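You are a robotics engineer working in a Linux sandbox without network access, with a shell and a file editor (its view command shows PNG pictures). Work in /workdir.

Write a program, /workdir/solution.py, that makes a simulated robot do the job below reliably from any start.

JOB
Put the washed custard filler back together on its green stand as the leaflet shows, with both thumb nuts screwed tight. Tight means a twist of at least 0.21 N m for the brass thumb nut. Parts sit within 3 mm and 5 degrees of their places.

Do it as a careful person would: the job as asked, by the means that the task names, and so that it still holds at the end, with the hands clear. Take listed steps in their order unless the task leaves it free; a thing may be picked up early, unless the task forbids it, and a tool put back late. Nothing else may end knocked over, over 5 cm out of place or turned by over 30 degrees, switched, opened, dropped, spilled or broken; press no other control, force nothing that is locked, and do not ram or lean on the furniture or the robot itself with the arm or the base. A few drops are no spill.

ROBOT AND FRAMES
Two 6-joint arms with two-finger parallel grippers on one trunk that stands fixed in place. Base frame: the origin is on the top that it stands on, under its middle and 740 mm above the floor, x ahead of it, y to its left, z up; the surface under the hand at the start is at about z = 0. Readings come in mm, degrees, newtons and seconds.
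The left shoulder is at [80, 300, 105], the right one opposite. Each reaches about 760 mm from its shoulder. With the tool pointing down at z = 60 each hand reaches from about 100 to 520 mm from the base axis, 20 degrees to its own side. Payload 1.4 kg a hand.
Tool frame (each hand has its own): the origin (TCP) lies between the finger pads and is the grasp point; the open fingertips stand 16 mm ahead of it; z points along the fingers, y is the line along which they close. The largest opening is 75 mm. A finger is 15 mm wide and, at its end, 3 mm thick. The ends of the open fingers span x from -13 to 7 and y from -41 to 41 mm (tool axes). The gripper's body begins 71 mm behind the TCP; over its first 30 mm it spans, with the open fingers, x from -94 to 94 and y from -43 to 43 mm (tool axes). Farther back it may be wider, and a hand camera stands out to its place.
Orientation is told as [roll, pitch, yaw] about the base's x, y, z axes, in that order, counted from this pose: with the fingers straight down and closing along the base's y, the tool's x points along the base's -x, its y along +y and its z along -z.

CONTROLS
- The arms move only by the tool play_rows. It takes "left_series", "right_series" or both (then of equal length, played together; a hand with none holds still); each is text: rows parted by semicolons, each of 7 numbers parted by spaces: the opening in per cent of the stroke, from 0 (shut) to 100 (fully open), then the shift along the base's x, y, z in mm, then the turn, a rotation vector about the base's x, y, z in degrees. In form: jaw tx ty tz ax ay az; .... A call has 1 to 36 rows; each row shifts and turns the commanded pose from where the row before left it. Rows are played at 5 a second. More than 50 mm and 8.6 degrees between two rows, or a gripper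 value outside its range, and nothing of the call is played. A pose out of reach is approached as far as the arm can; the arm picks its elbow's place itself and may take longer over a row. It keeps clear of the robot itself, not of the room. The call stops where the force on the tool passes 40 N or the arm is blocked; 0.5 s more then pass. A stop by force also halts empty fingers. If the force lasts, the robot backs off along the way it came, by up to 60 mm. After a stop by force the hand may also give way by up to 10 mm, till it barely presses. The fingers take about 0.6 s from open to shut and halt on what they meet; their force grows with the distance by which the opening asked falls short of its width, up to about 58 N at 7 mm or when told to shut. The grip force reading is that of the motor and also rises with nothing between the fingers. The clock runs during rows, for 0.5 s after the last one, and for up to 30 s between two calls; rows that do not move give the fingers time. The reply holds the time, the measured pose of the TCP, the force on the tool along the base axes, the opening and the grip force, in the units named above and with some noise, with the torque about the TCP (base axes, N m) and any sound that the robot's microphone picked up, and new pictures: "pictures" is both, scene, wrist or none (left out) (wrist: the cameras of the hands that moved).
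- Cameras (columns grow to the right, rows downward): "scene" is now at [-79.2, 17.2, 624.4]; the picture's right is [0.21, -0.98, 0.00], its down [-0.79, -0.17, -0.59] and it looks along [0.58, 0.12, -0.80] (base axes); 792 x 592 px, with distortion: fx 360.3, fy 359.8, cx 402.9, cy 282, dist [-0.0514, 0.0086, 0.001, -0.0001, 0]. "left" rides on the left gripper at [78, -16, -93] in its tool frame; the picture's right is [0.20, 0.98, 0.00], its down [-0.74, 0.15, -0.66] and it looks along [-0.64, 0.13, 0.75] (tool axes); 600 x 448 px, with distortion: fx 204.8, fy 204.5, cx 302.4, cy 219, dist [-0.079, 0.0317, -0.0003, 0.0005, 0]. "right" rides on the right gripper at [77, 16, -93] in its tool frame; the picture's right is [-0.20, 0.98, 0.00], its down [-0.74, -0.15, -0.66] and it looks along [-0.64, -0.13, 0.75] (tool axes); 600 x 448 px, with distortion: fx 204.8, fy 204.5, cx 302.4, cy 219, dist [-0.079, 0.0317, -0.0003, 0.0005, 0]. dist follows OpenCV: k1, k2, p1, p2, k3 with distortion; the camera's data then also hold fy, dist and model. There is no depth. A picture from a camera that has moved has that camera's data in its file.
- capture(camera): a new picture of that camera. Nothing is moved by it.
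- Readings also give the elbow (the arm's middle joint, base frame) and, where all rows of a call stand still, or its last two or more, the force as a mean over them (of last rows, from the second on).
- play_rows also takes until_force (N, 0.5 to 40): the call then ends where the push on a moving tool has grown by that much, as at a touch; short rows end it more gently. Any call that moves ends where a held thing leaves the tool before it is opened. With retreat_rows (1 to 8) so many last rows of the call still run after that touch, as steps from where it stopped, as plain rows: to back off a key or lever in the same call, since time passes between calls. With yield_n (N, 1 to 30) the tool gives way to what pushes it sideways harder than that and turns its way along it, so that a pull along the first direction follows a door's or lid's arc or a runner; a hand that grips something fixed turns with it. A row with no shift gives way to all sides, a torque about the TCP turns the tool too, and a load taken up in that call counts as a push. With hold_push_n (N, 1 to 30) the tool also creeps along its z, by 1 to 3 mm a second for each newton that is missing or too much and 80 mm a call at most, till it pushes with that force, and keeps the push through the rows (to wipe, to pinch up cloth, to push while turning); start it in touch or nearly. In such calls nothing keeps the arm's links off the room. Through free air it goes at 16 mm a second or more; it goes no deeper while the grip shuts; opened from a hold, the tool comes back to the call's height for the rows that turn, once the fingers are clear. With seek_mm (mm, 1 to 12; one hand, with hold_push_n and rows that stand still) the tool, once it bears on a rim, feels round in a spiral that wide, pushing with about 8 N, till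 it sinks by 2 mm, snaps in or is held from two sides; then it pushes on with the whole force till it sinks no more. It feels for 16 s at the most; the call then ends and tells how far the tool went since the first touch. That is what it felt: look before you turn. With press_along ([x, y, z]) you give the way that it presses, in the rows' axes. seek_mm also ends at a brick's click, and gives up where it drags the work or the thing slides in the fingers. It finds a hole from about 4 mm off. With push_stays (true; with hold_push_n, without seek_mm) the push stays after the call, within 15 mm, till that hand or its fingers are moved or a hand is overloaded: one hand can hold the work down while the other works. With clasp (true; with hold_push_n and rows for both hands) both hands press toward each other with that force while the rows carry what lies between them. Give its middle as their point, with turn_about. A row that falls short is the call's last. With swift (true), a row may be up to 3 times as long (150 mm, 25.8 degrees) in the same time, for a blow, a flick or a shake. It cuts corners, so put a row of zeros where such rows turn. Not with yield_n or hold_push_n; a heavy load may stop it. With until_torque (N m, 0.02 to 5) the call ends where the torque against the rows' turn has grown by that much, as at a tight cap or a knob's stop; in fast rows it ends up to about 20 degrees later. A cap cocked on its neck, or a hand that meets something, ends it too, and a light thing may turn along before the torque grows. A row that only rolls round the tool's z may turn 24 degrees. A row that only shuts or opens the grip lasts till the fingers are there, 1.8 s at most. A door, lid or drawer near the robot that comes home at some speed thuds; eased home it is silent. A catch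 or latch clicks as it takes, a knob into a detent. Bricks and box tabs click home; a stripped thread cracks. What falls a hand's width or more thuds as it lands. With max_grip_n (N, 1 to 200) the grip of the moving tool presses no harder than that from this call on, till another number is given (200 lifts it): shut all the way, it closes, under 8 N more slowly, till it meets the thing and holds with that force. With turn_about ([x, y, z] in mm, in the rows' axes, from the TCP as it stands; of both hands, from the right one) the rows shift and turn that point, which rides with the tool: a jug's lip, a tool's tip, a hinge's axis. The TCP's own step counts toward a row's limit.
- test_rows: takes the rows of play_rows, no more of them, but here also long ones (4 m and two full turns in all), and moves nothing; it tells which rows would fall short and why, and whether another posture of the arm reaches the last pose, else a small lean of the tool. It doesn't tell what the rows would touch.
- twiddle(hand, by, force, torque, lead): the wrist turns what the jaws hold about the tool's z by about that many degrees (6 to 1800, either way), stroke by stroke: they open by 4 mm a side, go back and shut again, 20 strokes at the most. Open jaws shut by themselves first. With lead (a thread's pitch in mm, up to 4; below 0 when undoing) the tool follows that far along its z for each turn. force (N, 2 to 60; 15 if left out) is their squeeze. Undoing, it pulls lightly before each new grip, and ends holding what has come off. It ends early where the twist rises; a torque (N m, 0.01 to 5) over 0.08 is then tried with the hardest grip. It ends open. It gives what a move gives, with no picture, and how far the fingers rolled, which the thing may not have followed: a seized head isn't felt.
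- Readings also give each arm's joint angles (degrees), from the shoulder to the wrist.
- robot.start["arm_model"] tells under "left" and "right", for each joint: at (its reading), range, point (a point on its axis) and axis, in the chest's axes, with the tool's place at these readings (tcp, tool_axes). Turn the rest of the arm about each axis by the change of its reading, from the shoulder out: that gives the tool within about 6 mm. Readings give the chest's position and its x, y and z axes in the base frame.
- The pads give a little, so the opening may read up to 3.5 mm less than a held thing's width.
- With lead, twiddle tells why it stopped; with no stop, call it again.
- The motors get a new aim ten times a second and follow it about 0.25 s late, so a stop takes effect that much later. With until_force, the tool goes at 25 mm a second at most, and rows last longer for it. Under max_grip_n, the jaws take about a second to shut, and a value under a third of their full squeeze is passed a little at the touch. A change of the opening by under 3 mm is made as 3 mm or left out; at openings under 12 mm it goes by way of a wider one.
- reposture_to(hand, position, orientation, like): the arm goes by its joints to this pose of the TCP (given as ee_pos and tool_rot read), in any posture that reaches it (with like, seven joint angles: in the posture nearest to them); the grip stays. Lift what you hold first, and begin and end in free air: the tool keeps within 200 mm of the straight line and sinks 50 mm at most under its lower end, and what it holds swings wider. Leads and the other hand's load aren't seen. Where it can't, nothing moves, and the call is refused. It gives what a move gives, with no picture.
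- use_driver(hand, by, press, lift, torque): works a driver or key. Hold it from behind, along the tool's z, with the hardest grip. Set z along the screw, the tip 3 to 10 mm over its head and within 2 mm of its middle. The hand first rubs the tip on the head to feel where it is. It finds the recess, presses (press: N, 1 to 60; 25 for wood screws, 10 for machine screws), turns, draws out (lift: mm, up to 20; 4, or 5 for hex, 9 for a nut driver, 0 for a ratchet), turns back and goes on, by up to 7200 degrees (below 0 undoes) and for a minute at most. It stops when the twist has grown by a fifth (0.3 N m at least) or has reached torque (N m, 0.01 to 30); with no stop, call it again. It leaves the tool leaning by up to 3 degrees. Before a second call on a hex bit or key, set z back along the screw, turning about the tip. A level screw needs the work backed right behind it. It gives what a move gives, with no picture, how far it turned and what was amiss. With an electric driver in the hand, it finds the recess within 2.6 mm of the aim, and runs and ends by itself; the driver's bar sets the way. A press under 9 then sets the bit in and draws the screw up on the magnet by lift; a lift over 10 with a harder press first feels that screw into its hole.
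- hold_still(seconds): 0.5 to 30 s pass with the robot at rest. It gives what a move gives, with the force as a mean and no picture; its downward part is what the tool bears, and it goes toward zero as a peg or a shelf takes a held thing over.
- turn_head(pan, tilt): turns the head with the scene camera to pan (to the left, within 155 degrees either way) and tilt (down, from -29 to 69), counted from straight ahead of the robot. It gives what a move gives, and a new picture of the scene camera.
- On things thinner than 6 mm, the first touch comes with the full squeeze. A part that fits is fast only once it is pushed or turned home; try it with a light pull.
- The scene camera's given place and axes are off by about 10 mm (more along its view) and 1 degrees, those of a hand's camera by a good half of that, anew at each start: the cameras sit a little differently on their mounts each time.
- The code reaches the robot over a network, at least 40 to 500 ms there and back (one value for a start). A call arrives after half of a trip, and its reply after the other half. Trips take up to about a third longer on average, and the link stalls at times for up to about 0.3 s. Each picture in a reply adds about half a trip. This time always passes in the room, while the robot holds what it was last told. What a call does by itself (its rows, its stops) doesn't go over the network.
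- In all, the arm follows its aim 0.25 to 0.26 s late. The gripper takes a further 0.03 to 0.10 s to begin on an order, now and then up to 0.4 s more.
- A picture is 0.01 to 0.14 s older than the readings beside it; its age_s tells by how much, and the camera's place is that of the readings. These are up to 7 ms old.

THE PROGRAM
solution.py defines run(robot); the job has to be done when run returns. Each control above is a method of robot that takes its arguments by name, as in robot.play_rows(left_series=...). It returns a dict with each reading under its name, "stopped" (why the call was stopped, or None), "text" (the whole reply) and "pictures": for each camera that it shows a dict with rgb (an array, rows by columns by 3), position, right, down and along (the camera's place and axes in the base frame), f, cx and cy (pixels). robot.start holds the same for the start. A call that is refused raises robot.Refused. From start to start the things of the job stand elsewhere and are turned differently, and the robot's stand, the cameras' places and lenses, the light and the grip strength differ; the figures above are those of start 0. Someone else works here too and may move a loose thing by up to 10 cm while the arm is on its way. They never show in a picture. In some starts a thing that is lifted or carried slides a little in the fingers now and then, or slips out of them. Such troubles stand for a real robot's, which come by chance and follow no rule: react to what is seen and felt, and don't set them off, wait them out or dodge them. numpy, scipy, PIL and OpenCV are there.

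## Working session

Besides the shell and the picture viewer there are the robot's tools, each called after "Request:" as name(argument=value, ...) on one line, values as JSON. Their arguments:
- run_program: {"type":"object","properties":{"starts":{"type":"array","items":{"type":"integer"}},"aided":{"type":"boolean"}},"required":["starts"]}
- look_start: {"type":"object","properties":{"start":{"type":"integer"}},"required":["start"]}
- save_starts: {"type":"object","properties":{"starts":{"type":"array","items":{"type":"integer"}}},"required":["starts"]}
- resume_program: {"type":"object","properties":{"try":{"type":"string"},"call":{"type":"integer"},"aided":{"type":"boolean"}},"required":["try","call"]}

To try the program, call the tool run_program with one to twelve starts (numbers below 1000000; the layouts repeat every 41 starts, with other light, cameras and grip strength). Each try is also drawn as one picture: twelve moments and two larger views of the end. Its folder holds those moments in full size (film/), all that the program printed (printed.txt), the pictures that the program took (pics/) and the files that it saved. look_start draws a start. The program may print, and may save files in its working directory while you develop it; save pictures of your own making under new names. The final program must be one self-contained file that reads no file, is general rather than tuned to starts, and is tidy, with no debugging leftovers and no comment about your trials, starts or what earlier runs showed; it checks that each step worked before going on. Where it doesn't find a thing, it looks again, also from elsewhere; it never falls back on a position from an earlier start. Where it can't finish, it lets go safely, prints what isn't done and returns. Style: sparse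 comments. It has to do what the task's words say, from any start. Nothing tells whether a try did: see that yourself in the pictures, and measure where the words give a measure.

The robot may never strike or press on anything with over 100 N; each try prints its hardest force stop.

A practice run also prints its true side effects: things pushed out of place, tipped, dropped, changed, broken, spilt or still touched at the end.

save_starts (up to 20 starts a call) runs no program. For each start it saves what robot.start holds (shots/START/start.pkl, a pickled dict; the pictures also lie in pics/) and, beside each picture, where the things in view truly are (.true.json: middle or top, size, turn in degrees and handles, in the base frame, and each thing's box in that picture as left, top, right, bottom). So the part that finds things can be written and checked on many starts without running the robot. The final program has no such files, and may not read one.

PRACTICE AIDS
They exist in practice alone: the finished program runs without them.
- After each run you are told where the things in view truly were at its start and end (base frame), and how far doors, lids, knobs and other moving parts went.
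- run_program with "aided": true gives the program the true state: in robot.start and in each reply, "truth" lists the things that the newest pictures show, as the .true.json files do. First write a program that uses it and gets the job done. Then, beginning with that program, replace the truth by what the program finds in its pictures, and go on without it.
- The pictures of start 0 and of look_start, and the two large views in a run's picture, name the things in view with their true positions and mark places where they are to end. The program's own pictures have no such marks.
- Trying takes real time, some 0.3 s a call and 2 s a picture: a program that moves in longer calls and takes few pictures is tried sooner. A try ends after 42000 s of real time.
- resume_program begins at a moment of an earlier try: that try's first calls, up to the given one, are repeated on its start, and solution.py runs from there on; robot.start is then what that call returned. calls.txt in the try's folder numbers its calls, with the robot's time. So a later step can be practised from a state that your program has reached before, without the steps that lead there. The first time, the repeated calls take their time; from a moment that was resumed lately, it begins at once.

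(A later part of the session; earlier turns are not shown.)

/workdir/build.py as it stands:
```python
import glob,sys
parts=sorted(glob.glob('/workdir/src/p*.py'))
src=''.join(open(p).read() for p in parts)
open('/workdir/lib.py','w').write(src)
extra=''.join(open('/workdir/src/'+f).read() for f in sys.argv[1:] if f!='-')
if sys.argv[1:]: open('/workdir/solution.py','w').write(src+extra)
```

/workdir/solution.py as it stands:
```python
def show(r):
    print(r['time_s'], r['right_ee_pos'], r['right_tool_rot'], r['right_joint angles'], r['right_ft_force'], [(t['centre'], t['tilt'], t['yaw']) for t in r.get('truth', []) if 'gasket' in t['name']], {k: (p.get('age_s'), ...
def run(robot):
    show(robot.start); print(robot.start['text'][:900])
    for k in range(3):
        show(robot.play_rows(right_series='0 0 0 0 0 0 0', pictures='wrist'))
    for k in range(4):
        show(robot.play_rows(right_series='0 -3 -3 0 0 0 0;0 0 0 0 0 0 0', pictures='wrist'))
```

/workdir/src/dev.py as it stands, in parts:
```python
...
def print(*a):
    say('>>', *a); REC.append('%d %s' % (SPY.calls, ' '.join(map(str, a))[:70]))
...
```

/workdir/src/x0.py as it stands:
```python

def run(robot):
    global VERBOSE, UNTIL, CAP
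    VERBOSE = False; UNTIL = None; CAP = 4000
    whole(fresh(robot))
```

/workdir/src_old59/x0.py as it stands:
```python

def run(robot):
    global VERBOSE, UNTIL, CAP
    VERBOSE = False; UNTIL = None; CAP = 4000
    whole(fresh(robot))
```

```bash
cd /workdir && cat src/p5_world.py
```

```text
# ---------------------------------------------------------------- what is where

# Kind: how many, height of its foot, height and size of its coloured patch, least edge and colour match.
KINDS = {
    'gasket': (1, 16, 20, (52, 272), .6, .5), 'plate': (1, 16, 22, (52, 272), .52, .4),
    'rack': (1, 0, 40, (111, 200), .5, .5), 'bar': (1, 3, 15, (28, 200), .5, .35),
    'valve': (3, 24, 55, (18, 18), .33, .3), 'piston': (3, 0, 25, (44, 44), .48, .45),
    'barrel': (3, 0, 31, (48, 48), .5, .5), 'nut': (2, 0, 12, (28, 28), .7, .4),
    'nozzle': (3, 0, 51, (32, 32), .52, .35),
}
STRIPS = ('gasket', 'plate', 'bar')
# How far each kind is tipped over in the ways that it can come to rest.
ATTITUDES = {'gasket': (0,), 'plate': (0,), 'rack': (0,), 'bar': (0, 90, 45, -45), 'valve': (84, 180),
             'piston': (0, 80, 112), 'barrel': (0, 90), 'nut': (0, 90, 180), 'nozzle': (0, 78, 180)}
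LEVELS = (0, 8, 16, 46, 84, 152)
# What a match counts for when the part is not where and how such parts are put out to dry.
UNUSUAL = {'nozzle': 1, 'valve': .65, 'barrel': .85, 'piston': .9, 'nut': .95, 'bar': .95, 'gasket': .98, 'plate': .93, 'rack': .5}


def lying(kind, tilt, axis=1):
    """The pose of a part that rests on z = 0, tipped so far, with its middle over the origin."""
    shape, R = SHAPES[kind], about(axis, tilt)
    return pose([*-(R @ shape.centre)[:2], -(shape.corners @ R[2]).min()], R)


def leeway(kind, M, sigma, askew=False):
    """The covariance of a resting part's pose, given that of its place."""
    if kind in STRIPS or kind == 'rack':
        axes = np.kron(np.eye(2), about(2, heading(M[:3, 1]) - 90))
        roll, pitch = (10, 4) if askew else {'bar': (8, 2), 'rack': (.4, .4)}.get(kind, (1.5, 1))
        return axes @ spread(sigma, sigma, 3 + 4 * askew, pitch, roll, max(sigma / 3, 1.5)) @ axes.T
    if askew:
        return spread(sigma, sigma, 4, 10, 10, 10)
    if abs(M[2, 2]) > .9:
        return spread(sigma, sigma, 1, .4, .4, .1)
    return spread(sigma, sigma, 1, 3, 3, 3 + sigma)


def either_end_up(view, kind, M):
    """The better fit of a standing part and of the same on its head. A nut's top always fits more crisply."""
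    shape, options = SHAPES[kind], [M]
    for _ in range(2):
        other = options[-1] @ pose(2 * shape.centre, FLIP)
        other[2, 3] += max(-1 - apply(other, shape.corners)[:, 2].min(), 0)
        options.append(locate([view], shape, other, leeway(kind, other, 4), count=200))
    return max(options, key=lambda N: quality([view], shape, N)[0] + (.08 if kind == 'nut' else -.02) * (N[2, 2] < 0))


class Part:
    def __init__(self, kind, M, match=0.):
        self.kind, self.shape, self.pose, self.match = kind, SHAPES[kind], M, match
        self.seat = self.arm = self.origin = None
        self.home = self.doubted = self.cornered = self.strayed = False
        self.seen_from, self.failed = np.inf, []

    def middle(self):
        return apply(self.pose, self.shape.centre)

    def loose(self):
        return self.seat is None and self.arm is None and not self.doubted

    def on_table(self, view):
        """False if the part is at the table's height but the table is not seen around it."""
        around = ring(self.shape.radius + 12, 0)[:, :3] + self.middle() * [1, 1, 0]
        around = around[view.shows(around)]
        if self.middle()[2] > 50 or len(around) < 6:
            return True
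        return sample(view.tint('pale', 1), view.project(around[None])).mean() > .5

    def over(self, tool):
        """How far the part stands above the finger ends."""
        return apply(self.pose, self.shape.corners)[:, 2].max() - apply(tool, [0, 0, 16])[2]


class Obstacles:
    """Bodies (shape, pose) or (shape, pose, extra room to be left)."""

    def __init__(self, bodies):
        self.shapes = [body[0] for body in bodies]
        self.local = np.array([inverse(body[1]) for body in bodies])
        self.pads = np.array([sum(body[2:]) for body in bodies])
        self.low, self.high = (np.array([getattr(s, end) for s in self.shapes]) for end in ('low', 'high'))

    def gap(self, bodies, enough=30., floor=True):
        """The least distance of the bodies from these obstacles and from the table."""
        least = enough
        for shape, M in bodies:
            if floor:
                least = min(least, apply(M, shape.corners)[:, 2].min())
            c = (self.local @ M @ np.r_[shape.centre, 1])[:, :3]
            for k in np.flatnonzero(length(c - c.clip(self.low, self.high)) - shape.radius < max(least, 0) + self.pads):
                X, reach = apply(self.local[k] @ M, shape.surface()), max(least, 0) + self.pads[k]
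                X = X[((X > self.low[k] - reach) & (X < self.high[k] + reach)).all(1)]
                if len(X):
                    least = min(least, self.shapes[k].gap(X).min() - self.pads[k])
        return least

    def room(self, point):
        return self.gap([(DOT, pose(point))], 150, False)


class World:
    def __init__(self, robot):
        self.robot, self.calibration = robot, Calibration()
        self.arms = [Arm(robot, name, self.calibration) for name in SIDES]
        self.parts, self.fixtures, self.ghosts = [], {}, []
        self.has_stand, self.reference, self.bound = False, STAND, 470.
        self.unsettled = False

    def bodies(self, skip=(), stand=True):
        """Everything known but the arms' moving links."""
        M = self.calibration.stand()
        for part in self.parts:
            if part.arm:
                part.pose = part.arm.tool() @ part.arm.grip
            elif part.seat is not None:
                part.pose = M @ part.seat
        return [*((PEDESTAL, self.calibration.base(side) @ pose([60, 300 * side, 0])) for side in SIDES.values()), *self.fixtures.values(),
                *[(STAND, M)] * (stand and self.has_stand), *((p.shape, p.pose) for p in self.parts if p not in skip)]

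    def obstacles(self, arm, skip, other_at, guard):
        """What an arm has to keep off, with room for the guard that keeps the robot clear of itself."""
        other = self.arms[arm is self.arms[0]].bodies(other_at)
        things = [(shape, M, guard * (shape is PEDESTAL)) for shape, M in self.bodies([arm.held, *skip])]
        return [*things, *((*body, guard + 15) for body in other), (MAST, pose(), .7 * guard),
                (WALL, pose([300, self.bound, 0]))]

    def keep_bound(self):
        """The arms stay within a hand's width of where things are known to stand."""
        self.bound = max([self.bound] + [part.middle()[1] + part.shape.radius / 2 + 52 for part in self.parts])

    def scene_view(self, picture):
        given = pose(picture['position'], Rotation.from_matrix(
            np.transpose([picture[axis] for axis in ('right', 'down', 'along')])).as_matrix())
        view = View(picture, given)
        view.eye = lambda x: given @ nudge(pose(), x[Calibration.SCENE])
        view.own, view.blurred = [body for arm in self.arms for body in arm.bodies()], True
        return view

    def wrist_view(self, arm):
        view = View(arm.picture(), pose())
        view.eye, view.blurred = arm.eye(), False
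        view.pose = view.eye(self.calibration.x)
        view.mounted = [shape for shape, _ in arm.hand(pose(), arm.opening)[:2]]
        view.side, view.own = arm.side, self.arms[arm is self.arms[0]].bodies()
        return view

    def prepare(self, view, skip=(), stand=True):
        view.pose = view.eye(self.calibration.x)
        view.bodies = view.own + self.bodies([*skip, *(part for part in self.parts if part.doubted)], stand)
        if not view.blurred:
            tool = view.pose @ inverse(self.calibration.mount(view.side))
            view.bodies += [(shape, tool) for shape in view.mounted]
        return view

    def gauge_gripper(self, arm):
        known = self.calibration
        return known.measure(View(arm.picture(), pose()), gripper_edges(arm.side, arm.opening),
                             lambda x: known.mount(arm.side, x), lambda x: pose())

    def gauge(self, view):
        """Learns from the stand, if it is in sight; where it is not as expected, it may have been shifted."""
        known, plates = self.calibration, [part for part in self.parts if part.kind == 'plate' and part.home]
        self.reference = PLATED_STAND if plates else STAND
        share = visible_edges(self.prepare(view, plates, stand=False), self.reference, known.stand())[2]
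        for shift, needed, least in (0, .18, .4), (5, .35, .6), (35, .45, .65):
            if share > needed:
                before = known.P.copy()
                known.loosen(shift, shift / 3)
                if known.measure(view, self.reference, view.eye, known.stand, least):
                    return True
                known.P = before
        return False

    def find_stand(self, view):
        self.prepare(view, stand=False)
        for x, y, yaw in patches(view, 'green', 8, (70, 280), 3):
            M = locate([view], STAND, pose([x, y, 0], about(2, yaw)), spread(15, 20, 6, .5, .5, 4), count=800)
            if min(quality([view], STAND, M)[:2]) > .45:
                known = self.calibration
                known.origin, known.x[known.STAND] = pose([*M[:2, 3], 0], about(2, heading(M[:3, 0]))), 0
                known.loosen(30, 6)
                self.has_stand = True
                return self.gauge(view)
        return False

    def find_leaflet(self, view):
        shape, found = LEAFLET, []
        self.fixtures.pop('leaflet', None)
        self.prepare(view)
        for x, y in product(range(450, 700, 50), range(-300, 400, 60)):
            M = search([view], shape, pose([x, y, 0]), spread(20, 25, 1, .3, .3, 2), 150, 3)
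            edge, _, share = quality([view], shape, M)
            found.append((edge * min(share, .7), len(found), M))
        score, _, M = max(found)
        if score > .25:
            self.fixtures['leaflet'] = shape, locate([view], shape, M, spread(5, 5, 1, .3, .3, 1))
        return score > .25

    def find_rails(self, views):
        plate = next(part for part in self.parts if part.kind == 'plate')
        for view in views:
            self.prepare(view)
        starts = [pose([*plate.pose[:2, 3], 0], plate.pose[:3, :3] @ about(2, yaw)) for yaw in (0, 180)]
        found = [locate(views, RAILS, M, spread(15, 15, .5, .2, .2, 2)) for M in starts]
        M = max(found, key=lambda M: sum(quality(views, RAILS, M)[:2]))
        if quality(views, RAILS, M)[0] > .4:
            self.fixtures['rails'] = RAILS, M

    def count(self, kind):
        return sum(part.kind == kind and not part.doubted for part in self.parts)

    def missing(self):
        return [kind for kind, (count, *_) in KINDS.items() if self.count(kind) < count]

    def match(self, view, kind, M, expected=False):
        """How well a part of this kind at M fits the picture; below 1 it is not there."""
        edge, colour, share = quality([view], SHAPES[kind], M)
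        plain = min(edge / .85, colour / .12)
        edge, colour = edge / (KINDS[kind][4] - .09 * (kind == 'nut' and lean(M) > 30)), colour / KINDS[kind][5]
        if kind == 'nozzle':
            return (edge + .25 * (min(colour, 1.2) - .5)) * min(1, share / .55)
        return max(min(edge, (edge + colour) / 2, 1.3 * colour), .8 * edge * expected, plain) * min(1, share / .45)

    def guesses(self, view, sought, X, yaw, things):
        """Groups of poses in which a part could rest on the ray through X, each with how odd it is:
        as put out to dry, resting otherwise, or askew against something."""
        kind, shape, eye = sought.kind, sought.shape, view.pose[:3, 3]

        def spot(z):
            return eye + (X - eye) * (z - eye[2]) / (X[2] - eye[2])

        def placed(rest, level):
            x, y, _ = spot(level + apply(rest, shape.painted.centre)[2])
            if level and not things.room([x, y, level - 3]) < 0 < things.room([x, y, level + 6]):
                return []
            yaws = range(0, 360, 30) if abs(rest[2, 2]) < .99 and kind not in STRIPS else [yaw]
            return [pose([x, y, level], about(2, way)) @ rest for way in yaws]

        if kind != 'valve' or things.room([*X[:2], 25]) < 5 or not self.count('rack'):
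            yield 0, [pose([*X[:2], KINDS[kind][1]], about(2, yaw))]
        for tilt, level in product(ATTITUDES[kind], LEVELS):
            if tilt or abs(level - KINDS[kind][1]) > 4:
                yield 1, placed(lying(kind, tilt), level)
        for level in LEVELS * sought.strayed:
            if things.room(spot(level + 15)) < shape.radius:
                tilts = (-20, -12, -5, 5, 12, 20) if kind in STRIPS else range(0, 180, 30)
                yield 2, [M for tilt in tilts for M in placed(lying(kind, tilt, kind not in STRIPS), level)]

    def explain(self, view, sought, X, yaw):
        """The pose of the sought part that best fits a patch of its colour at X, as a new part."""
        kind, shape, size = sought.kind, sought.shape, KINDS[sought.kind][3][1]
        things = Obstacles(self.bodies([sought, *(part for part in self.parts if part.doubted)]))
        best = Part(kind, pose())
        for odd, group in self.guesses(view, sought, X, yaw, things):
            rough = [search([view], shape, M, leeway(kind, M, 8 + size / 30, odd > 1), 60 + size, 2) for M in group]
            for M in sorted(rough, key=lambda M: merit(view, shape, M, 1))[-3:]:
                if kind in STRIPS:
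                    M = slid(view, shape, fit([view], shape, M, M, leeway(kind, M, 4, odd > 1))[0])
                part = Part(kind, locate([view], shape, M, leeway(kind, M, 4, odd > 1), count=150, rounds=3))
                part.match = self.match(view, kind, part.pose) * (UNUSUAL[kind] * part.on_table(view) if odd else 1)
                if odd > 1:
                    part.match *= (.8 if kind == 'nozzle' else .92) * (things.gap([(shape, part.pose)], 6, False) < 5)
                usual = .15 * (not sought.strayed)
                best = max(best, part, key=lambda p: p.match + usual * (p.match > 1 and lean(p.pose) < 20))
            if best.match > 1.25 and kind not in STRIPS and not sought.strayed:
                break
        return best

    def candidates(self, view, kind):
        sought = next((part for part in self.parts if part.kind == kind and part.doubted), Part(kind, pose()))
        height, size = KINDS[kind][2:4]
        found = patches(view, sought.shape.colour, height, size)
        spots = np.c_[found[:, :2], np.full(len(found), height)]
        chosen = np.arange(len(found))[:3] if size[1] > 60 else np.flatnonzero(view.shows(spots))[:8]
        if sought.strayed and size[1] < 60:
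            screens = [body for body in view.bodies if body[0].colour in (None, sought.shape.colour)]
            chosen = [*chosen, *np.flatnonzero(view.shows(spots, screens) & ~view.shows(spots))[:3]]
        return [self.explain(view, sought, spots[k], found[k, 2]) for k in chosen]

    def discover(self, view, kind):
        for part in sorted(self.candidates(self.prepare(view), kind), key=lambda part: -part.match):
            skip = [p for p in self.parts if p.doubted or (p.kind, kind) == ('rack', 'valve')]
            known, middle = Obstacles([(MAST, pose(), 15), *self.bodies(skip)]), part.middle()
            alone = known.gap([(part.shape, part.pose)], 0, False) > -10 and known.room(middle) > 4
            ghosts = sum(k == kind and length(X - middle) < 25 for k, X in self.ghosts)
            if part.match > 1 + .15 * ghosts and self.count(kind) < KINDS[kind][0] and alone:
                self.adopt(part)

    def adopt(self, part):
        doubted = [p for p in self.parts if p.kind == part.kind and p.doubted]
        if doubted:
            old = min(doubted, key=lambda p: length(p.middle() - part.middle()))
            part.failed, part.strayed = old.failed, True
            self.parts.remove(old)
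        self.parts.append(part)
        self.keep_bound()

    def doubt(self, part):
        """Marks a part as missing; its last place stays an obstacle till it is found."""
        if part.pose[2, 3] > 40:
            part.pose = pose([*part.pose[:2, 3], 0], part.pose[:3, :3])
        part.doubted = part.strayed = self.unsettled = True
        part.seat, part.home = None, False

    def reject(self, part):
        """Doubts a part, and asks for a better match before one is believed to be there again."""
        self.ghosts.append((part.kind, part.middle()))
        self.doubt(part)

    def scan(self, view):
        for kind in self.missing():
            self.discover(view, kind)
            if kind == 'plate' and self.count('plate') and 'rails' not in self.fixtures:
                self.find_rails([view])

    def refine(self, view, part, sigma):
        """Looks for a loose part near where it was seen; tells whether it is there."""
        self.prepare(view, [p for p in self.parts if p is part or (p.kind, part.kind) == ('valve', 'rack')])
        M = locate([view], part.shape, part.pose, leeway(part.kind, part.pose, sigma), count=40 * sigma + 100)
        if sigma > 7 and (part.kind in STRIPS or part.strayed or lean(M) > 30 or sigma > 12):
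            other = self.explain(view, part, part.middle(), heading(part.pose[:3, 1]) - 90).pose
            if merit(view, part.shape, other) > merit(view, part.shape, M) + (-.1 if part.strayed else .05):
                M = other
        if part.kind in ('nut', 'nozzle') and abs(M[2, 2]) > .9 and length(M[:3, 3] - view.pose[:3, 3]) < 260:
            M = either_end_up(view, part.kind, M)
        match = self.match(view, part.kind, M, True)
        there = match > (.62 if length(M[:3, 3] - part.pose[:3, 3]) < 2.5 else .9)
        if there:
            part.pose, part.match = M, match
        return there

    def in_sight(self, view, part):
        return visible_edges(self.prepare(view, [part]), part.shape, part.pose)[2]

    def review(self, view):
        """Improves the loose parts that a hand's picture shows well, and misses those that are plainly gone."""
        for part in self.parts:
            distance = length(part.middle() - view.pose[:3, 3])
            if part.loose() and distance < min(330, max(part.seen_from + 30, 260)):
                if self.in_sight(view, part) > .6:
                    if self.refine(view, part, 6):
                        part.seen_from = distance
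                    elif distance < 260 and part.kind != 'rack' and not self.refine(view, part, 14):
                        self.doubt(part)

    def weigh(self, view, arm):
        """Measures how the held part sits in the fingers; tells whether it was seen there."""
        part, tool = arm.held, view.pose @ inverse(self.calibration.mount(arm.side))
        self.prepare(view, [part])
        expected = tool @ arm.taken
        lever = np.eye(6)
        lever[:3, 3:] = np.radians(np.cross(np.eye(3), expected[:3, 3] - apply(tool, PAD)).T)
        lever = lever @ np.kron(np.eye(2), tool[:3, :3])
        snug, slid = (lever @ spread(*s) @ lever.T for s in ((1.2, .4, 1, 1, 2.5, 1), (5, .6, 5, 1.5, 10, 1.5)))
        M = fit([view], part.shape, tool @ arm.grip, expected, snug, (3, 2, 2))[0]
        N = locate([view], part.shape, tool @ arm.grip, slid, count=600, rounds=5)
        near, far = (quality([view], part.shape, option)[0] for option in (M, N))
        if far * min(1, extent(view, part.shape, N) / (.95 * extent(view, part.shape, M) + 1e-6)) > near + .06:
            M, near = N, far
            arm.taken = inverse(tool) @ N
        if near > .3:
            arm.grip = inverse(tool) @ M
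        return near > .3

    def seated(self, view, part, seat, proud):
        """Where the part is in the stand's frame, if it is seen on its seat or up to so far above it."""
        self.prepare(view, [part])
        stand, shape, found = self.calibration.stand(), part.shape, [(0, 0, None)]
        cov = spread(.5, .5, 2, .7, .7, .3)
        for height in np.arange(0, proud + 1, 4.):
            start = stand @ shifted(seat, height * UP)
            for M in fit([view], shape, start, start, cov)[0], locate([view], shape, start, 2 * cov, count=150, rounds=3):
                edge, colour, _ = quality([view], shape, M)
                M = inverse(stand) @ M
                like = edge > .55 if shape.colour in ('white', 'steel') else edge > .4 and colour > .2
                if like and M[2, 3] > seat[2, 3] - 3:
                    found.append((edge + .6 * colour - abs(M[2, 3] - seat[2, 3]).clip(0, 3) / 100, len(found), M))
        return max(found)[2]
```

```bash
cd /workdir && python build.py dev.py x0.py && python -c "
import solution; print('ok')" && wc -l solution.py && df -h . | tail -1 && du -sh runs
```

```text
ok
2601 solution.py
/dev/vda        252G   13G   69G  16% /
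11G	runs
```

Request:
run_program(starts=[3,4,7,12,15,16,18,20,21,25], aided=true)

```text
start 3: the program ran to its end; ended at 0 s after 0 calls; force stops 0; side effects: none; picture: runs/060_start3/film.png
truly, at the start (base frame, mm): custard filler stand middle [367.0, 4.0, 84.0], turned -89.0 degrees; white nozzle middle [193.0, 185.0, 26.0], turned -61.0 degrees; white nozzle middle [482.0, 168.0, 26.0], turned -133.0 degrees; white nozzle middle [477.0, 8.0, 26.0], turned -113.0 degrees; blue gasket middle [305.0, -310.0, 18.0], turned -90.0 degrees; red valve middle [295.0, 370.0, 42.0], turned -90.0 degrees; red valve middle [295.0, 300.0, 42.0], turned -90.0 degrees; red valve middle [295.0, 230.0, 42.0], turned -90.0 degrees; amber barrel middle [433.0, 472.0, 31.0], turned 68.0 degrees; amber barrel middle [539.0, 359.0, 31.0], turned -7.0 degrees; amber barrel middle [216.0, 396.0, 31.0], turned 10.0 degrees; clamp plate middle [395.0, -310.0, 19.0], turned -90.0 degrees; wooden push bar middle [209.0, -228.0, 9.0], turned -56.0 degrees; black piston middle [459.0, 290.0, 44.0], turned -104.0 degrees; black piston middle [116.0, 87.0, 44.0], turned 50.0 degrees; black piston middle [162.0, -35.0, 44.0], turned 66.0 degrees
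truly, at the end (base frame, mm): custard filler stand middle [367.0, 4.0, 84.0], turned -89.0 degrees; white nozzle middle [193.0, 185.0, 26.0], turned -61.0 degrees; white nozzle middle [482.0, 168.0, 26.0], turned -133.0 degrees; white nozzle middle [477.0, 8.0, 26.0], turned -113.0 degrees; blue gasket middle [305.0, -310.0, 18.0], turned -90.0 degrees; red valve middle [295.0, 370.0, 42.0], turned -90.0 degrees; red valve middle [295.0, 300.0, 42.0], turned -90.0 degrees; red valve middle [295.0, 230.0, 42.0], turned -90.0 degrees; amber barrel middle [433.0, 472.0, 31.0], turned 68.0 degrees; amber barrel middle [539.0, 359.0, 31.0], turned -7.0 degrees; amber barrel middle [216.0, 396.0, 31.0], turned 10.0 degrees; clamp plate middle [395.0, -310.0, 19.0], turned -90.0 degrees; wooden push bar middle [209.0, -228.0, 9.0], turned -56.0 degrees; black piston middle [459.0, 290.0, 44.0], turned -104.0 degrees; black piston middle [116.0, 87.0, 44.0], turned 50.0 degrees; black piston middle [162.0, -35.0, 44.0], turned 66.0 degrees
             ~~~~~~~^^^^^^^^^^^^^^^^^^^^^^^^^^^^^^^^
TypeError: patches() takes 4 positional arguments but 5 were given
 cpu 1 wall 0 rss 120

start 4: the program ran to its end; ended at 0 s after 0 calls; force stops 0; side effects: none; picture: runs/060_start4/film.png
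truly, at the start (base frame, mm): custard filler stand middle [363.0, -105.0, 84.0], turned -96.0 degrees; white nozzle middle [304.0, 380.0, 26.0], turned 108.0 degrees; white nozzle middle [185.0, -102.0, 26.0], turned -83.0 degrees; white nozzle middle [148.0, -6.0, 26.0], turned 125.0 degrees; blue gasket middle [305.0, -410.0, 18.0], turned -90.0 degrees; red valve middle [295.0, 270.0, 42.0], turned -90.0 degrees; red valve middle [295.0, 200.0, 42.0], turned -90.0 degrees; red valve middle [295.0, 130.0, 42.0], turned -90.0 degrees; amber barrel middle [516.0, 145.0, 31.0], turned -49.0 degrees; amber barrel middle [483.0, 314.0, 31.0], turned -112.0 degrees; amber barrel middle [414.0, 117.0, 31.0], turned 33.0 degrees; clamp plate middle [395.0, -410.0, 19.0], turned -90.0 degrees; wooden push bar middle [546.0, -452.0, 20.0], turned -6.0 degrees; black piston middle [516.0, -39.0, 44.0], turned 119.0 degrees; black piston middle [533.0, -315.0, 44.0], turned -117.0 degrees; black piston middle [495.0, -179.0, 44.0], turned -37.0 degrees
truly, at the end (base frame, mm): custard filler stand middle [363.0, -105.0, 84.0], turned -96.0 degrees; white nozzle middle [304.0, 380.0, 26.0], turned 108.0 degrees; white nozzle middle [185.0, -102.0, 26.0], turned -83.0 degrees; white nozzle middle [148.0, -6.0, 26.0], turned 125.0 degrees; blue gasket middle [305.0, -410.0, 18.0], turned -90.0 degrees; red valve middle [295.0, 270.0, 42.0], turned -90.0 degrees; red valve middle [295.0, 200.0, 42.0], turned -90.0 degrees; red valve middle [295.0, 130.0, 42.0], turned -90.0 degrees; amber barrel middle [516.0, 145.0, 31.0], turned -49.0 degrees; amber barrel middle [483.0, 314.0, 31.0], turned -112.0 degrees; amber barrel middle [414.0, 117.0, 31.0], turned 33.0 degrees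; clamp plate middle [395.0, -410.0, 19.0], turned -90.0 degrees; wooden push bar middle [546.0, -452.0, 20.0], turned -6.0 degrees; black piston middle [516.0, -39.0, 44.0], turned 119.0 degrees; black piston middle [533.0, -315.0, 44.0], turned -117.0 degrees; black piston middle [495.0, -179.0, 44.0], turned -37.0 degrees
             ~~~~~~~^^^^^^^^^^^^^^^^^^^^^^^^^^^^^^^^
TypeError: patches() takes 4 positional arguments but 5 were given
 cpu 1 wall 0 rss 119

start 7: the program ran to its end; ended at 0 s after 0 calls; force stops 0; side effects: none; picture: runs/060_start7/film.png
truly, at the start (base frame, mm): custard filler stand middle [315.0, 250.0, 84.0], turned -90.0 degrees; white nozzle middle [304.0, 688.0, 26.0], turned 98.0 degrees; white nozzle middle [481.0, 613.0, 26.0], turned -173.0 degrees; white nozzle middle [298.0, 433.0, 26.0], turned -172.0 degrees; blue gasket middle [255.0, -60.0, 18.0], turned -90.0 degrees; red valve middle [245.0, 620.0, 42.0], turned -90.0 degrees; red valve middle [245.0, 550.0, 42.0], turned -90.0 degrees; red valve middle [245.0, 480.0, 42.0], turned -90.0 degrees; amber barrel middle [71.0, 486.0, 31.0], turned -107.0 degrees; amber barrel middle [369.0, 463.0, 31.0], turned -176.0 degrees; amber barrel middle [550.0, 490.0, 31.0], turned 35.0 degrees; clamp plate middle [345.0, -60.0, 19.0], turned -90.0 degrees; wooden push bar middle [470.0, -124.0, 9.0], turned 42.0 degrees; black piston middle [433.0, 191.0, 44.0], turned -89.0 degrees; black piston middle [176.0, 216.0, 44.0], turned -161.0 degrees; black piston middle [168.0, 368.0, 44.0], turned 50.0 degrees
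truly, at the end (base frame, mm): custard filler stand middle [315.0, 250.0, 84.0], turned -90.0 degrees; white nozzle middle [304.0, 688.0, 26.0], turned 98.0 degrees; white nozzle middle [481.0, 613.0, 26.0], turned -173.0 degrees; white nozzle middle [298.0, 433.0, 26.0], turned -172.0 degrees; blue gasket middle [255.0, -60.0, 18.0], turned -90.0 degrees; red valve middle [245.0, 620.0, 42.0], turned -90.0 degrees; red valve middle [245.0, 550.0, 42.0], turned -90.0 degrees; red valve middle [245.0, 480.0, 42.0], turned -90.0 degrees; amber barrel middle [71.0, 486.0, 31.0], turned -107.0 degrees; amber barrel middle [369.0, 463.0, 31.0], turned -176.0 degrees; amber barrel middle [550.0, 490.0, 31.0], turned 35.0 degrees; clamp plate middle [345.0, -60.0, 19.0], turned -90.0 degrees; wooden push bar middle [470.0, -124.0, 9.0], turned 42.0 degrees; black piston middle [433.0, 191.0, 44.0], turned -89.0 degrees; black piston middle [176.0, 216.0, 44.0], turned -161.0 degrees; black piston middle [168.0, 368.0, 44.0], turned 50.0 degrees
             ~~~~~~~^^^^^^^^^^^^^^^^^^^^^^^^^^^^^^^^
TypeError: patches() takes 4 positional arguments but 5 were given
 cpu 1 wall 0 rss 119

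start 12: the program ran to its end; ended at 0 s after 0 calls; force stops 0; side effects: none; picture: runs/060_start12/film.png
truly, at the start (base frame, mm): custard filler stand middle [350.0, 192.0, 84.0], turned -94.0 degrees; white nozzle middle [239.0, 449.0, 26.0], turned -95.0 degrees; white nozzle middle [191.0, 308.0, 26.0], turned 146.0 degrees; white nozzle middle [183.0, 113.0, 26.0], turned 99.0 degrees; blue gasket middle [305.0, -110.0, 18.0], turned -90.0 degrees; red valve middle [295.0, 570.0, 42.0], turned -90.0 degrees; red valve middle [295.0, 500.0, 42.0], turned -90.0 degrees; red valve middle [295.0, 430.0, 42.0], turned -90.0 degrees; amber barrel middle [86.0, 520.0, 31.0], turned 71.0 degrees; amber barrel middle [401.0, 436.0, 31.0], turned -168.0 degrees; amber barrel middle [556.0, 459.0, 31.0], turned -97.0 degrees; clamp plate middle [395.0, -110.0, 19.0], turned -90.0 degrees; wooden push bar middle [536.0, -156.0, 17.0], turned -55.0 degrees; black piston middle [239.0, 234.0, 44.0], turned 54.0 degrees; black piston middle [452.0, 69.0, 44.0], turned 6.0 degrees; black piston middle [545.0, 283.0, 44.0], turned 39.0 degrees
truly, at the end (base frame, mm): custard filler stand middle [350.0, 192.0, 84.0], turned -94.0 degrees; white nozzle middle [239.0, 449.0, 26.0], turned -95.0 degrees; white nozzle middle [191.0, 308.0, 26.0], turned 146.0 degrees; white nozzle middle [183.0, 113.0, 26.0], turned 99.0 degrees; blue gasket middle [305.0, -110.0, 18.0], turned -90.0 degrees; red valve middle [295.0, 570.0, 42.0], turned -90.0 degrees; red valve middle [295.0, 500.0, 42.0], turned -90.0 degrees; red valve middle [295.0, 430.0, 42.0], turned -90.0 degrees; amber barrel middle [86.0, 520.0, 31.0], turned 71.0 degrees;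 amber barrel middle [401.0, 436.0, 31.0], turned -168.0 degrees; amber barrel middle [556.0, 459.0, 31.0], turned -97.0 degrees; clamp plate middle [395.0, -110.0, 19.0], turned -90.0 degrees; wooden push bar middle [536.0, -156.0, 17.0], turned -55.0 degrees; black piston middle [239.0, 234.0, 44.0], turned 54.0 degrees; black piston middle [452.0, 69.0, 44.0], turned 6.0 degrees; black piston middle [545.0, 283.0, 44.0], turned 39.0 degrees
             ~~~~~~~^^^^^^^^^^^^^^^^^^^^^^^^^^^^^^^^
TypeError: patches() takes 4 positional arguments but 5 were given
 cpu 1 wall 0 rss 121

start 15: the program ran to its end; ended at 0 s after 0 calls; force stops 0; side effects: none; picture: runs/060_start15/film.png
truly, at the start (base frame, mm): custard filler stand middle [420.0, 101.0, 84.0], turned 71.0 degrees; white nozzle middle [90.0, 154.0, 26.0], turned -92.0 degrees; white nozzle middle [471.0, 501.0, 26.0], turned -136.0 degrees; white nozzle middle [136.0, 421.0, 26.0], turned 133.0 degrees; blue gasket middle [305.0, -210.0, 18.0], turned -90.0 degrees; red valve middle [295.0, 470.0, 42.0], turned -90.0 degrees; red valve middle [295.0, 400.0, 42.0], turned -90.0 degrees; red valve middle [295.0, 330.0, 42.0], turned -90.0 degrees; amber barrel middle [240.0, 372.0, 31.0], turned 168.0 degrees; amber barrel middle [427.0, 316.0, 31.0], turned -91.0 degrees; amber barrel middle [505.0, 431.0, 31.0], turned 133.0 degrees; clamp plate middle [395.0, -210.0, 19.0], turned -90.0 degrees; wooden push bar middle [576.0, -159.0, 18.0], turned 175.0 degrees; black piston middle [508.0, 301.0, 44.0], turned 20.0 degrees; black piston middle [235.0, 25.0, 44.0], turned 11.0 degrees; black piston middle [479.0, -223.0, 44.0], turned 169.0 degrees
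truly, at the end (base frame, mm): custard filler stand middle [420.0, 101.0, 84.0], turned 71.0 degrees; white nozzle middle [90.0, 154.0, 26.0], turned -92.0 degrees; white nozzle middle [471.0, 501.0, 26.0], turned -136.0 degrees; white nozzle middle [136.0, 421.0, 26.0], turned 133.0 degrees; blue gasket middle [305.0, -210.0, 18.0], turned -90.0 degrees; red valve middle [295.0, 470.0, 42.0], turned -90.0 degrees; red valve middle [295.0, 400.0, 42.0], turned -90.0 degrees; red valve middle [295.0, 330.0, 42.0], turned -90.0 degrees; amber barrel middle [240.0, 372.0, 31.0], turned 168.0 degrees; amber barrel middle [427.0, 316.0, 31.0], turned -91.0 degrees; amber barrel middle [505.0, 431.0, 31.0], turned 133.0 degrees; clamp plate middle [395.0, -210.0, 19.0], turned -90.0 degrees; wooden push bar middle [576.0, -159.0, 18.0], turned 175.0 degrees; black piston middle [508.0, 301.0, 44.0], turned 20.0 degrees; black piston middle [235.0, 25.0, 44.0], turned 11.0 degrees; black piston middle [479.0, -223.0, 44.0], turned 169.0 degrees
             ~~~~~~~^^^^^^^^^^^^^^^^^^^^^^^^^^^^^^^^
TypeError: patches() takes 4 positional arguments but 5 were given
 cpu 1 wall 0 rss 121

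start 16: the program ran to its end; ended at 0 s after 0 calls; force stops 0; side effects: none; picture: runs/060_start16/film.png
truly, at the start (base frame, mm): custard filler stand middle [344.0, 213.0, 84.0], turned -99.0 degrees; white nozzle middle [429.0, 536.0, 26.0], turned -78.0 degrees; white nozzle middle [236.0, 534.0, 26.0], turned -13.0 degrees; white nozzle middle [223.0, 176.0, 26.0], turned 83.0 degrees; blue gasket middle [305.0, -110.0, 18.0], turned -90.0 degrees; red valve middle [295.0, 570.0, 42.0], turned -90.0 degrees; red valve middle [295.0, 500.0, 42.0], turned -90.0 degrees; red valve middle [295.0, 430.0, 42.0], turned -90.0 degrees; amber barrel middle [464.0, 371.0, 31.0], turned 164.0 degrees; amber barrel middle [507.0, 560.0, 31.0], turned -20.0 degrees; amber barrel middle [544.0, 386.0, 31.0], turned 3.0 degrees; clamp plate middle [395.0, -110.0, 19.0], turned -90.0 degrees; wooden push bar middle [212.0, -37.0, 9.0], turned -76.0 degrees; black piston middle [124.0, 462.0, 44.0], turned -158.0 degrees; black piston middle [162.0, 110.0, 44.0], turned 23.0 degrees; black piston middle [468.0, 267.0, 44.0], turned 63.0 degrees
truly, at the end (base frame, mm): custard filler stand middle [344.0, 213.0, 84.0], turned -99.0 degrees; white nozzle middle [429.0, 536.0, 26.0], turned -78.0 degrees; white nozzle middle [236.0, 534.0, 26.0], turned -13.0 degrees; white nozzle middle [223.0, 176.0, 26.0], turned 83.0 degrees; blue gasket middle [305.0, -110.0, 18.0], turned -90.0 degrees; red valve middle [295.0, 570.0, 42.0], turned -90.0 degrees; red valve middle [295.0, 500.0, 42.0], turned -90.0 degrees; red valve middle [295.0, 430.0, 42.0], turned -90.0 degrees; amber barrel middle [464.0, 371.0, 31.0], turned 164.0 degrees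; amber barrel middle [507.0, 560.0, 31.0], turned -20.0 degrees; amber barrel middle [544.0, 386.0, 31.0], turned 3.0 degrees; clamp plate middle [395.0, -110.0, 19.0], turned -90.0 degrees; wooden push bar middle [212.0, -37.0, 9.0], turned -76.0 degrees; black piston middle [124.0, 462.0, 44.0], turned -158.0 degrees; black piston middle [162.0, 110.0, 44.0], turned 23.0 degrees; black piston middle [468.0, 267.0, 44.0], turned 63.0 degrees
             ~~~~~~~^^^^^^^^^^^^^^^^^^^^^^^^^^^^^^^^
TypeError: patches() takes 4 positional arguments but 5 were given
 cpu 1 wall 0 rss 121

start 18: the program ran to its end; ended at 0 s after 0 calls; force stops 0; side effects: none; picture: runs/060_start18/film.png
truly, at the start (base frame, mm): custard filler stand middle [352.0, 84.0, 84.0], turned -89.0 degrees; white nozzle middle [275.0, 263.0, 26.0], turned -100.0 degrees; white nozzle middle [286.0, 553.0, 26.0], turned 116.0 degrees; white nozzle middle [224.0, 144.0, 26.0], turned -53.0 degrees; blue gasket middle [305.0, -210.0, 18.0], turned -90.0 degrees; red valve middle [295.0, 470.0, 42.0], turned -90.0 degrees; red valve middle [295.0, 400.0, 42.0], turned -90.0 degrees; red valve middle [295.0, 330.0, 42.0], turned -90.0 degrees; amber barrel middle [452.0, 370.0, 31.0], turned -64.0 degrees; amber barrel middle [170.0, 218.0, 31.0], turned 137.0 degrees; amber barrel middle [459.0, 138.0, 31.0], turned -176.0 degrees; clamp plate middle [395.0, -210.0, 19.0], turned -90.0 degrees; wooden push bar middle [516.0, -288.0, 9.0], turned -130.0 degrees; black piston middle [488.0, 220.0, 44.0], turned 29.0 degrees; black piston middle [509.0, 292.0, 44.0], turned -90.0 degrees; black piston middle [470.0, 0.0, 44.0], turned -67.0 degrees
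truly, at the end (base frame, mm): custard filler stand middle [352.0, 84.0, 84.0], turned -89.0 degrees; white nozzle middle [275.0, 263.0, 26.0], turned -100.0 degrees; white nozzle middle [286.0, 553.0, 26.0], turned 116.0 degrees; white nozzle middle [224.0, 144.0, 26.0], turned -53.0 degrees; blue gasket middle [305.0, -210.0, 18.0], turned -90.0 degrees; red valve middle [295.0, 470.0, 42.0], turned -90.0 degrees; red valve middle [295.0, 400.0, 42.0], turned -90.0 degrees; red valve middle [295.0, 330.0, 42.0], turned -90.0 degrees; amber barrel middle [452.0, 370.0, 31.0], turned -64.0 degrees; amber barrel middle [170.0, 218.0, 31.0], turned 137.0 degrees; amber barrel middle [459.0, 138.0, 31.0], turned -176.0 degrees; clamp plate middle [395.0, -210.0, 19.0], turned -90.0 degrees; wooden push bar middle [516.0, -288.0, 9.0], turned -130.0 degrees; black piston middle [488.0, 220.0, 44.0], turned 29.0 degrees; black piston middle [509.0, 292.0, 44.0], turned -90.0 degrees; black piston middle [470.0, 0.0, 44.0], turned -67.0 degrees
             ~~~~~~~^^^^^^^^^^^^^^^^^^^^^^^^^^^^^^^^
TypeError: patches() takes 4 positional arguments but 5 were given
 cpu 1 wall 0 rss 121

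start 20: the program ran to its end; ended at 0 s after 0 calls; force stops 0; side effects: none; picture: runs/060_start20/film.png
truly, at the start (base frame, mm): custard filler stand middle [361.0, 24.0, 84.0], turned -89.0 degrees; white nozzle middle [253.0, 20.0, 26.0], turned -20.0 degrees; white nozzle middle [355.0, 422.0, 26.0], turned 145.0 degrees; white nozzle middle [482.0, -1.0, 26.0], turned -3.0 degrees; blue gasket middle [305.0, -310.0, 18.0], turned -90.0 degrees; red valve middle [295.0, 370.0, 42.0], turned -90.0 degrees; red valve middle [295.0, 300.0, 42.0], turned -90.0 degrees; red valve middle [295.0, 230.0, 42.0], turned -90.0 degrees; amber barrel middle [452.0, 343.0, 31.0], turned -45.0 degrees; amber barrel middle [471.0, -97.0, 31.0], turned -101.0 degrees; amber barrel middle [492.0, 99.0, 31.0], turned -101.0 degrees; clamp plate middle [395.0, -310.0, 19.0], turned -90.0 degrees; wooden push bar middle [566.0, -301.0, 9.0], turned 13.0 degrees; black piston middle [205.0, 238.0, 44.0], turned -91.0 degrees; black piston middle [160.0, 57.0, 44.0], turned -160.0 degrees; black piston middle [543.0, -106.0, 44.0], turned 29.0 degrees
truly, at the end (base frame, mm): custard filler stand middle [361.0, 24.0, 84.0], turned -89.0 degrees; white nozzle middle [253.0, 20.0, 26.0], turned -20.0 degrees; white nozzle middle [355.0, 422.0, 26.0], turned 145.0 degrees; white nozzle middle [482.0, -1.0, 26.0], turned -3.0 degrees; blue gasket middle [305.0, -310.0, 18.0], turned -90.0 degrees; red valve middle [295.0, 370.0, 42.0], turned -90.0 degrees; red valve middle [295.0, 300.0, 42.0], turned -90.0 degrees; red valve middle [295.0, 230.0, 42.0], turned -90.0 degrees; amber barrel middle [452.0, 343.0, 31.0], turned -45.0 degrees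; amber barrel middle [471.0, -97.0, 31.0], turned -101.0 degrees; amber barrel middle [492.0, 99.0, 31.0], turned -101.0 degrees; clamp plate middle [395.0, -310.0, 19.0], turned -90.0 degrees; wooden push bar middle [566.0, -301.0, 9.0], turned 13.0 degrees; black piston middle [205.0, 238.0, 44.0], turned -91.0 degrees; black piston middle [160.0, 57.0, 44.0], turned -160.0 degrees; black piston middle [543.0, -106.0, 44.0], turned 29.0 degrees
             ~~~~~~~^^^^^^^^^^^^^^^^^^^^^^^^^^^^^^^^
TypeError: patches() takes 4 positional arguments but 5 were given
 cpu 1 wall 1 rss 121

start 21: the program ran to its end; ended at 0 s after 0 calls; force stops 0; side effects: none; picture: runs/060_start21/film.png
truly, at the start (base frame, mm): custard filler stand middle [347.0, 14.0, 84.0], turned -90.0 degrees; white nozzle middle [380.0, 473.0, 26.0], turned 16.0 degrees; white nozzle middle [120.0, 136.0, 26.0], turned -97.0 degrees; white nozzle middle [538.0, 247.0, 26.0], turned -145.0 degrees; blue gasket middle [305.0, -310.0, 18.0], turned -90.0 degrees; red valve middle [295.0, 370.0, 42.0], turned -90.0 degrees; red valve middle [295.0, 300.0, 42.0], turned -90.0 degrees; red valve middle [295.0, 230.0, 42.0], turned -90.0 degrees; amber barrel middle [237.0, 229.0, 31.0], turned 116.0 degrees; amber barrel middle [527.0, 347.0, 31.0], turned 170.0 degrees; amber barrel middle [203.0, 101.0, 31.0], turned -25.0 degrees; clamp plate middle [395.0, -310.0, 19.0], turned -90.0 degrees; wooden push bar middle [558.0, -343.0, 9.0], turned 80.0 degrees; black piston middle [447.0, 133.0, 44.0], turned 12.0 degrees; black piston middle [508.0, -147.0, 44.0], turned -99.0 degrees; black piston middle [410.0, 292.0, 44.0], turned 71.0 degrees
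truly, at the end (base frame, mm): custard filler stand middle [347.0, 14.0, 84.0], turned -90.0 degrees; white nozzle middle [380.0, 473.0, 26.0], turned 16.0 degrees; white nozzle middle [120.0, 136.0, 26.0], turned -97.0 degrees; white nozzle middle [538.0, 247.0, 26.0], turned -145.0 degrees; blue gasket middle [305.0, -310.0, 18.0], turned -90.0 degrees; red valve middle [295.0, 370.0, 42.0], turned -90.0 degrees; red valve middle [295.0, 300.0, 42.0], turned -90.0 degrees; red valve middle [295.0, 230.0, 42.0], turned -90.0 degrees; amber barrel middle [237.0, 229.0, 31.0], turned 116.0 degrees; amber barrel middle [527.0, 347.0, 31.0], turned 170.0 degrees; amber barrel middle [203.0, 101.0, 31.0], turned -25.0 degrees; clamp plate middle [395.0, -310.0, 19.0], turned -90.0 degrees; wooden push bar middle [558.0, -343.0, 9.0], turned 80.0 degrees; black piston middle [447.0, 133.0, 44.0], turned 12.0 degrees; black piston middle [508.0, -147.0, 44.0], turned -99.0 degrees; black piston middle [410.0, 292.0, 44.0], turned 71.0 degrees
             ~~~~~~~^^^^^^^^^^^^^^^^^^^^^^^^^^^^^^^^
TypeError: patches() takes 4 positional arguments but 5 were given
 cpu 1 wall 0 rss 120

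start 25: the program ran to its end; ended at 0 s after 0 calls; force stops 0; side effects: none; picture: runs/060_start25/film.png
truly, at the start (base frame, mm): custard filler stand middle [357.0, 221.0, 84.0], turned -88.0 degrees; white nozzle middle [505.0, 367.0, 26.0], turned 16.0 degrees; white nozzle middle [345.0, 660.0, 26.0], turned 9.0 degrees; white nozzle middle [140.0, 536.0, 26.0], turned -102.0 degrees; blue gasket middle [305.0, -110.0, 18.0], turned -90.0 degrees; red valve middle [295.0, 570.0, 42.0], turned -90.0 degrees; red valve middle [295.0, 500.0, 42.0], turned -90.0 degrees; red valve middle [295.0, 430.0, 42.0], turned -90.0 degrees; amber barrel middle [88.0, 461.0, 31.0], turned 169.0 degrees; amber barrel middle [467.0, 448.0, 31.0], turned -39.0 degrees; amber barrel middle [224.0, 327.0, 31.0], turned 86.0 degrees; clamp plate middle [395.0, -110.0, 19.0], turned -90.0 degrees; wooden push bar middle [483.0, -61.0, 25.0], turned -110.0 degrees; black piston middle [517.0, 213.0, 44.0], turned -104.0 degrees; black piston middle [224.0, 52.0, 44.0], turned 103.0 degrees; black piston middle [494.0, 107.0, 44.0], turned 166.0 degrees
truly, at the end (base frame, mm): custard filler stand middle [357.0, 221.0, 84.0], turned -88.0 degrees; white nozzle middle [505.0, 367.0, 26.0], turned 16.0 degrees; white nozzle middle [345.0, 660.0, 26.0], turned 9.0 degrees; white nozzle middle [140.0, 536.0, 26.0], turned -102.0 degrees; blue gasket middle [305.0, -110.0, 18.0], turned -90.0 degrees; red valve middle [295.0, 570.0, 42.0], turned -90.0 degrees; red valve middle [295.0, 500.0, 42.0], turned -90.0 degrees; red valve middle [295.0, 430.0, 42.0], turned -90.0 degrees; amber barrel middle [88.0, 461.0, 31.0], turned 169.0 degrees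; amber barrel middle [467.0, 448.0, 31.0], turned -39.0 degrees; amber barrel middle [224.0, 327.0, 31.0], turned 86.0 degrees; clamp plate middle [395.0, -110.0, 19.0], turned -90.0 degrees; wooden push bar middle [483.0, -61.0, 25.0], turned -110.0 degrees; black piston middle [517.0, 213.0, 44.0], turned -104.0 degrees; black piston middle [224.0, 52.0, 44.0], turned 103.0 degrees; black piston middle [494.0, 107.0, 44.0], turned 166.0 degrees
             ~~~~~~~^^^^^^^^^^^^^^^^^^^^^^^^^^^^^^^^
TypeError: patches() takes 4 positional arguments but 5 were given
 cpu 1 wall 0 rss 120
```

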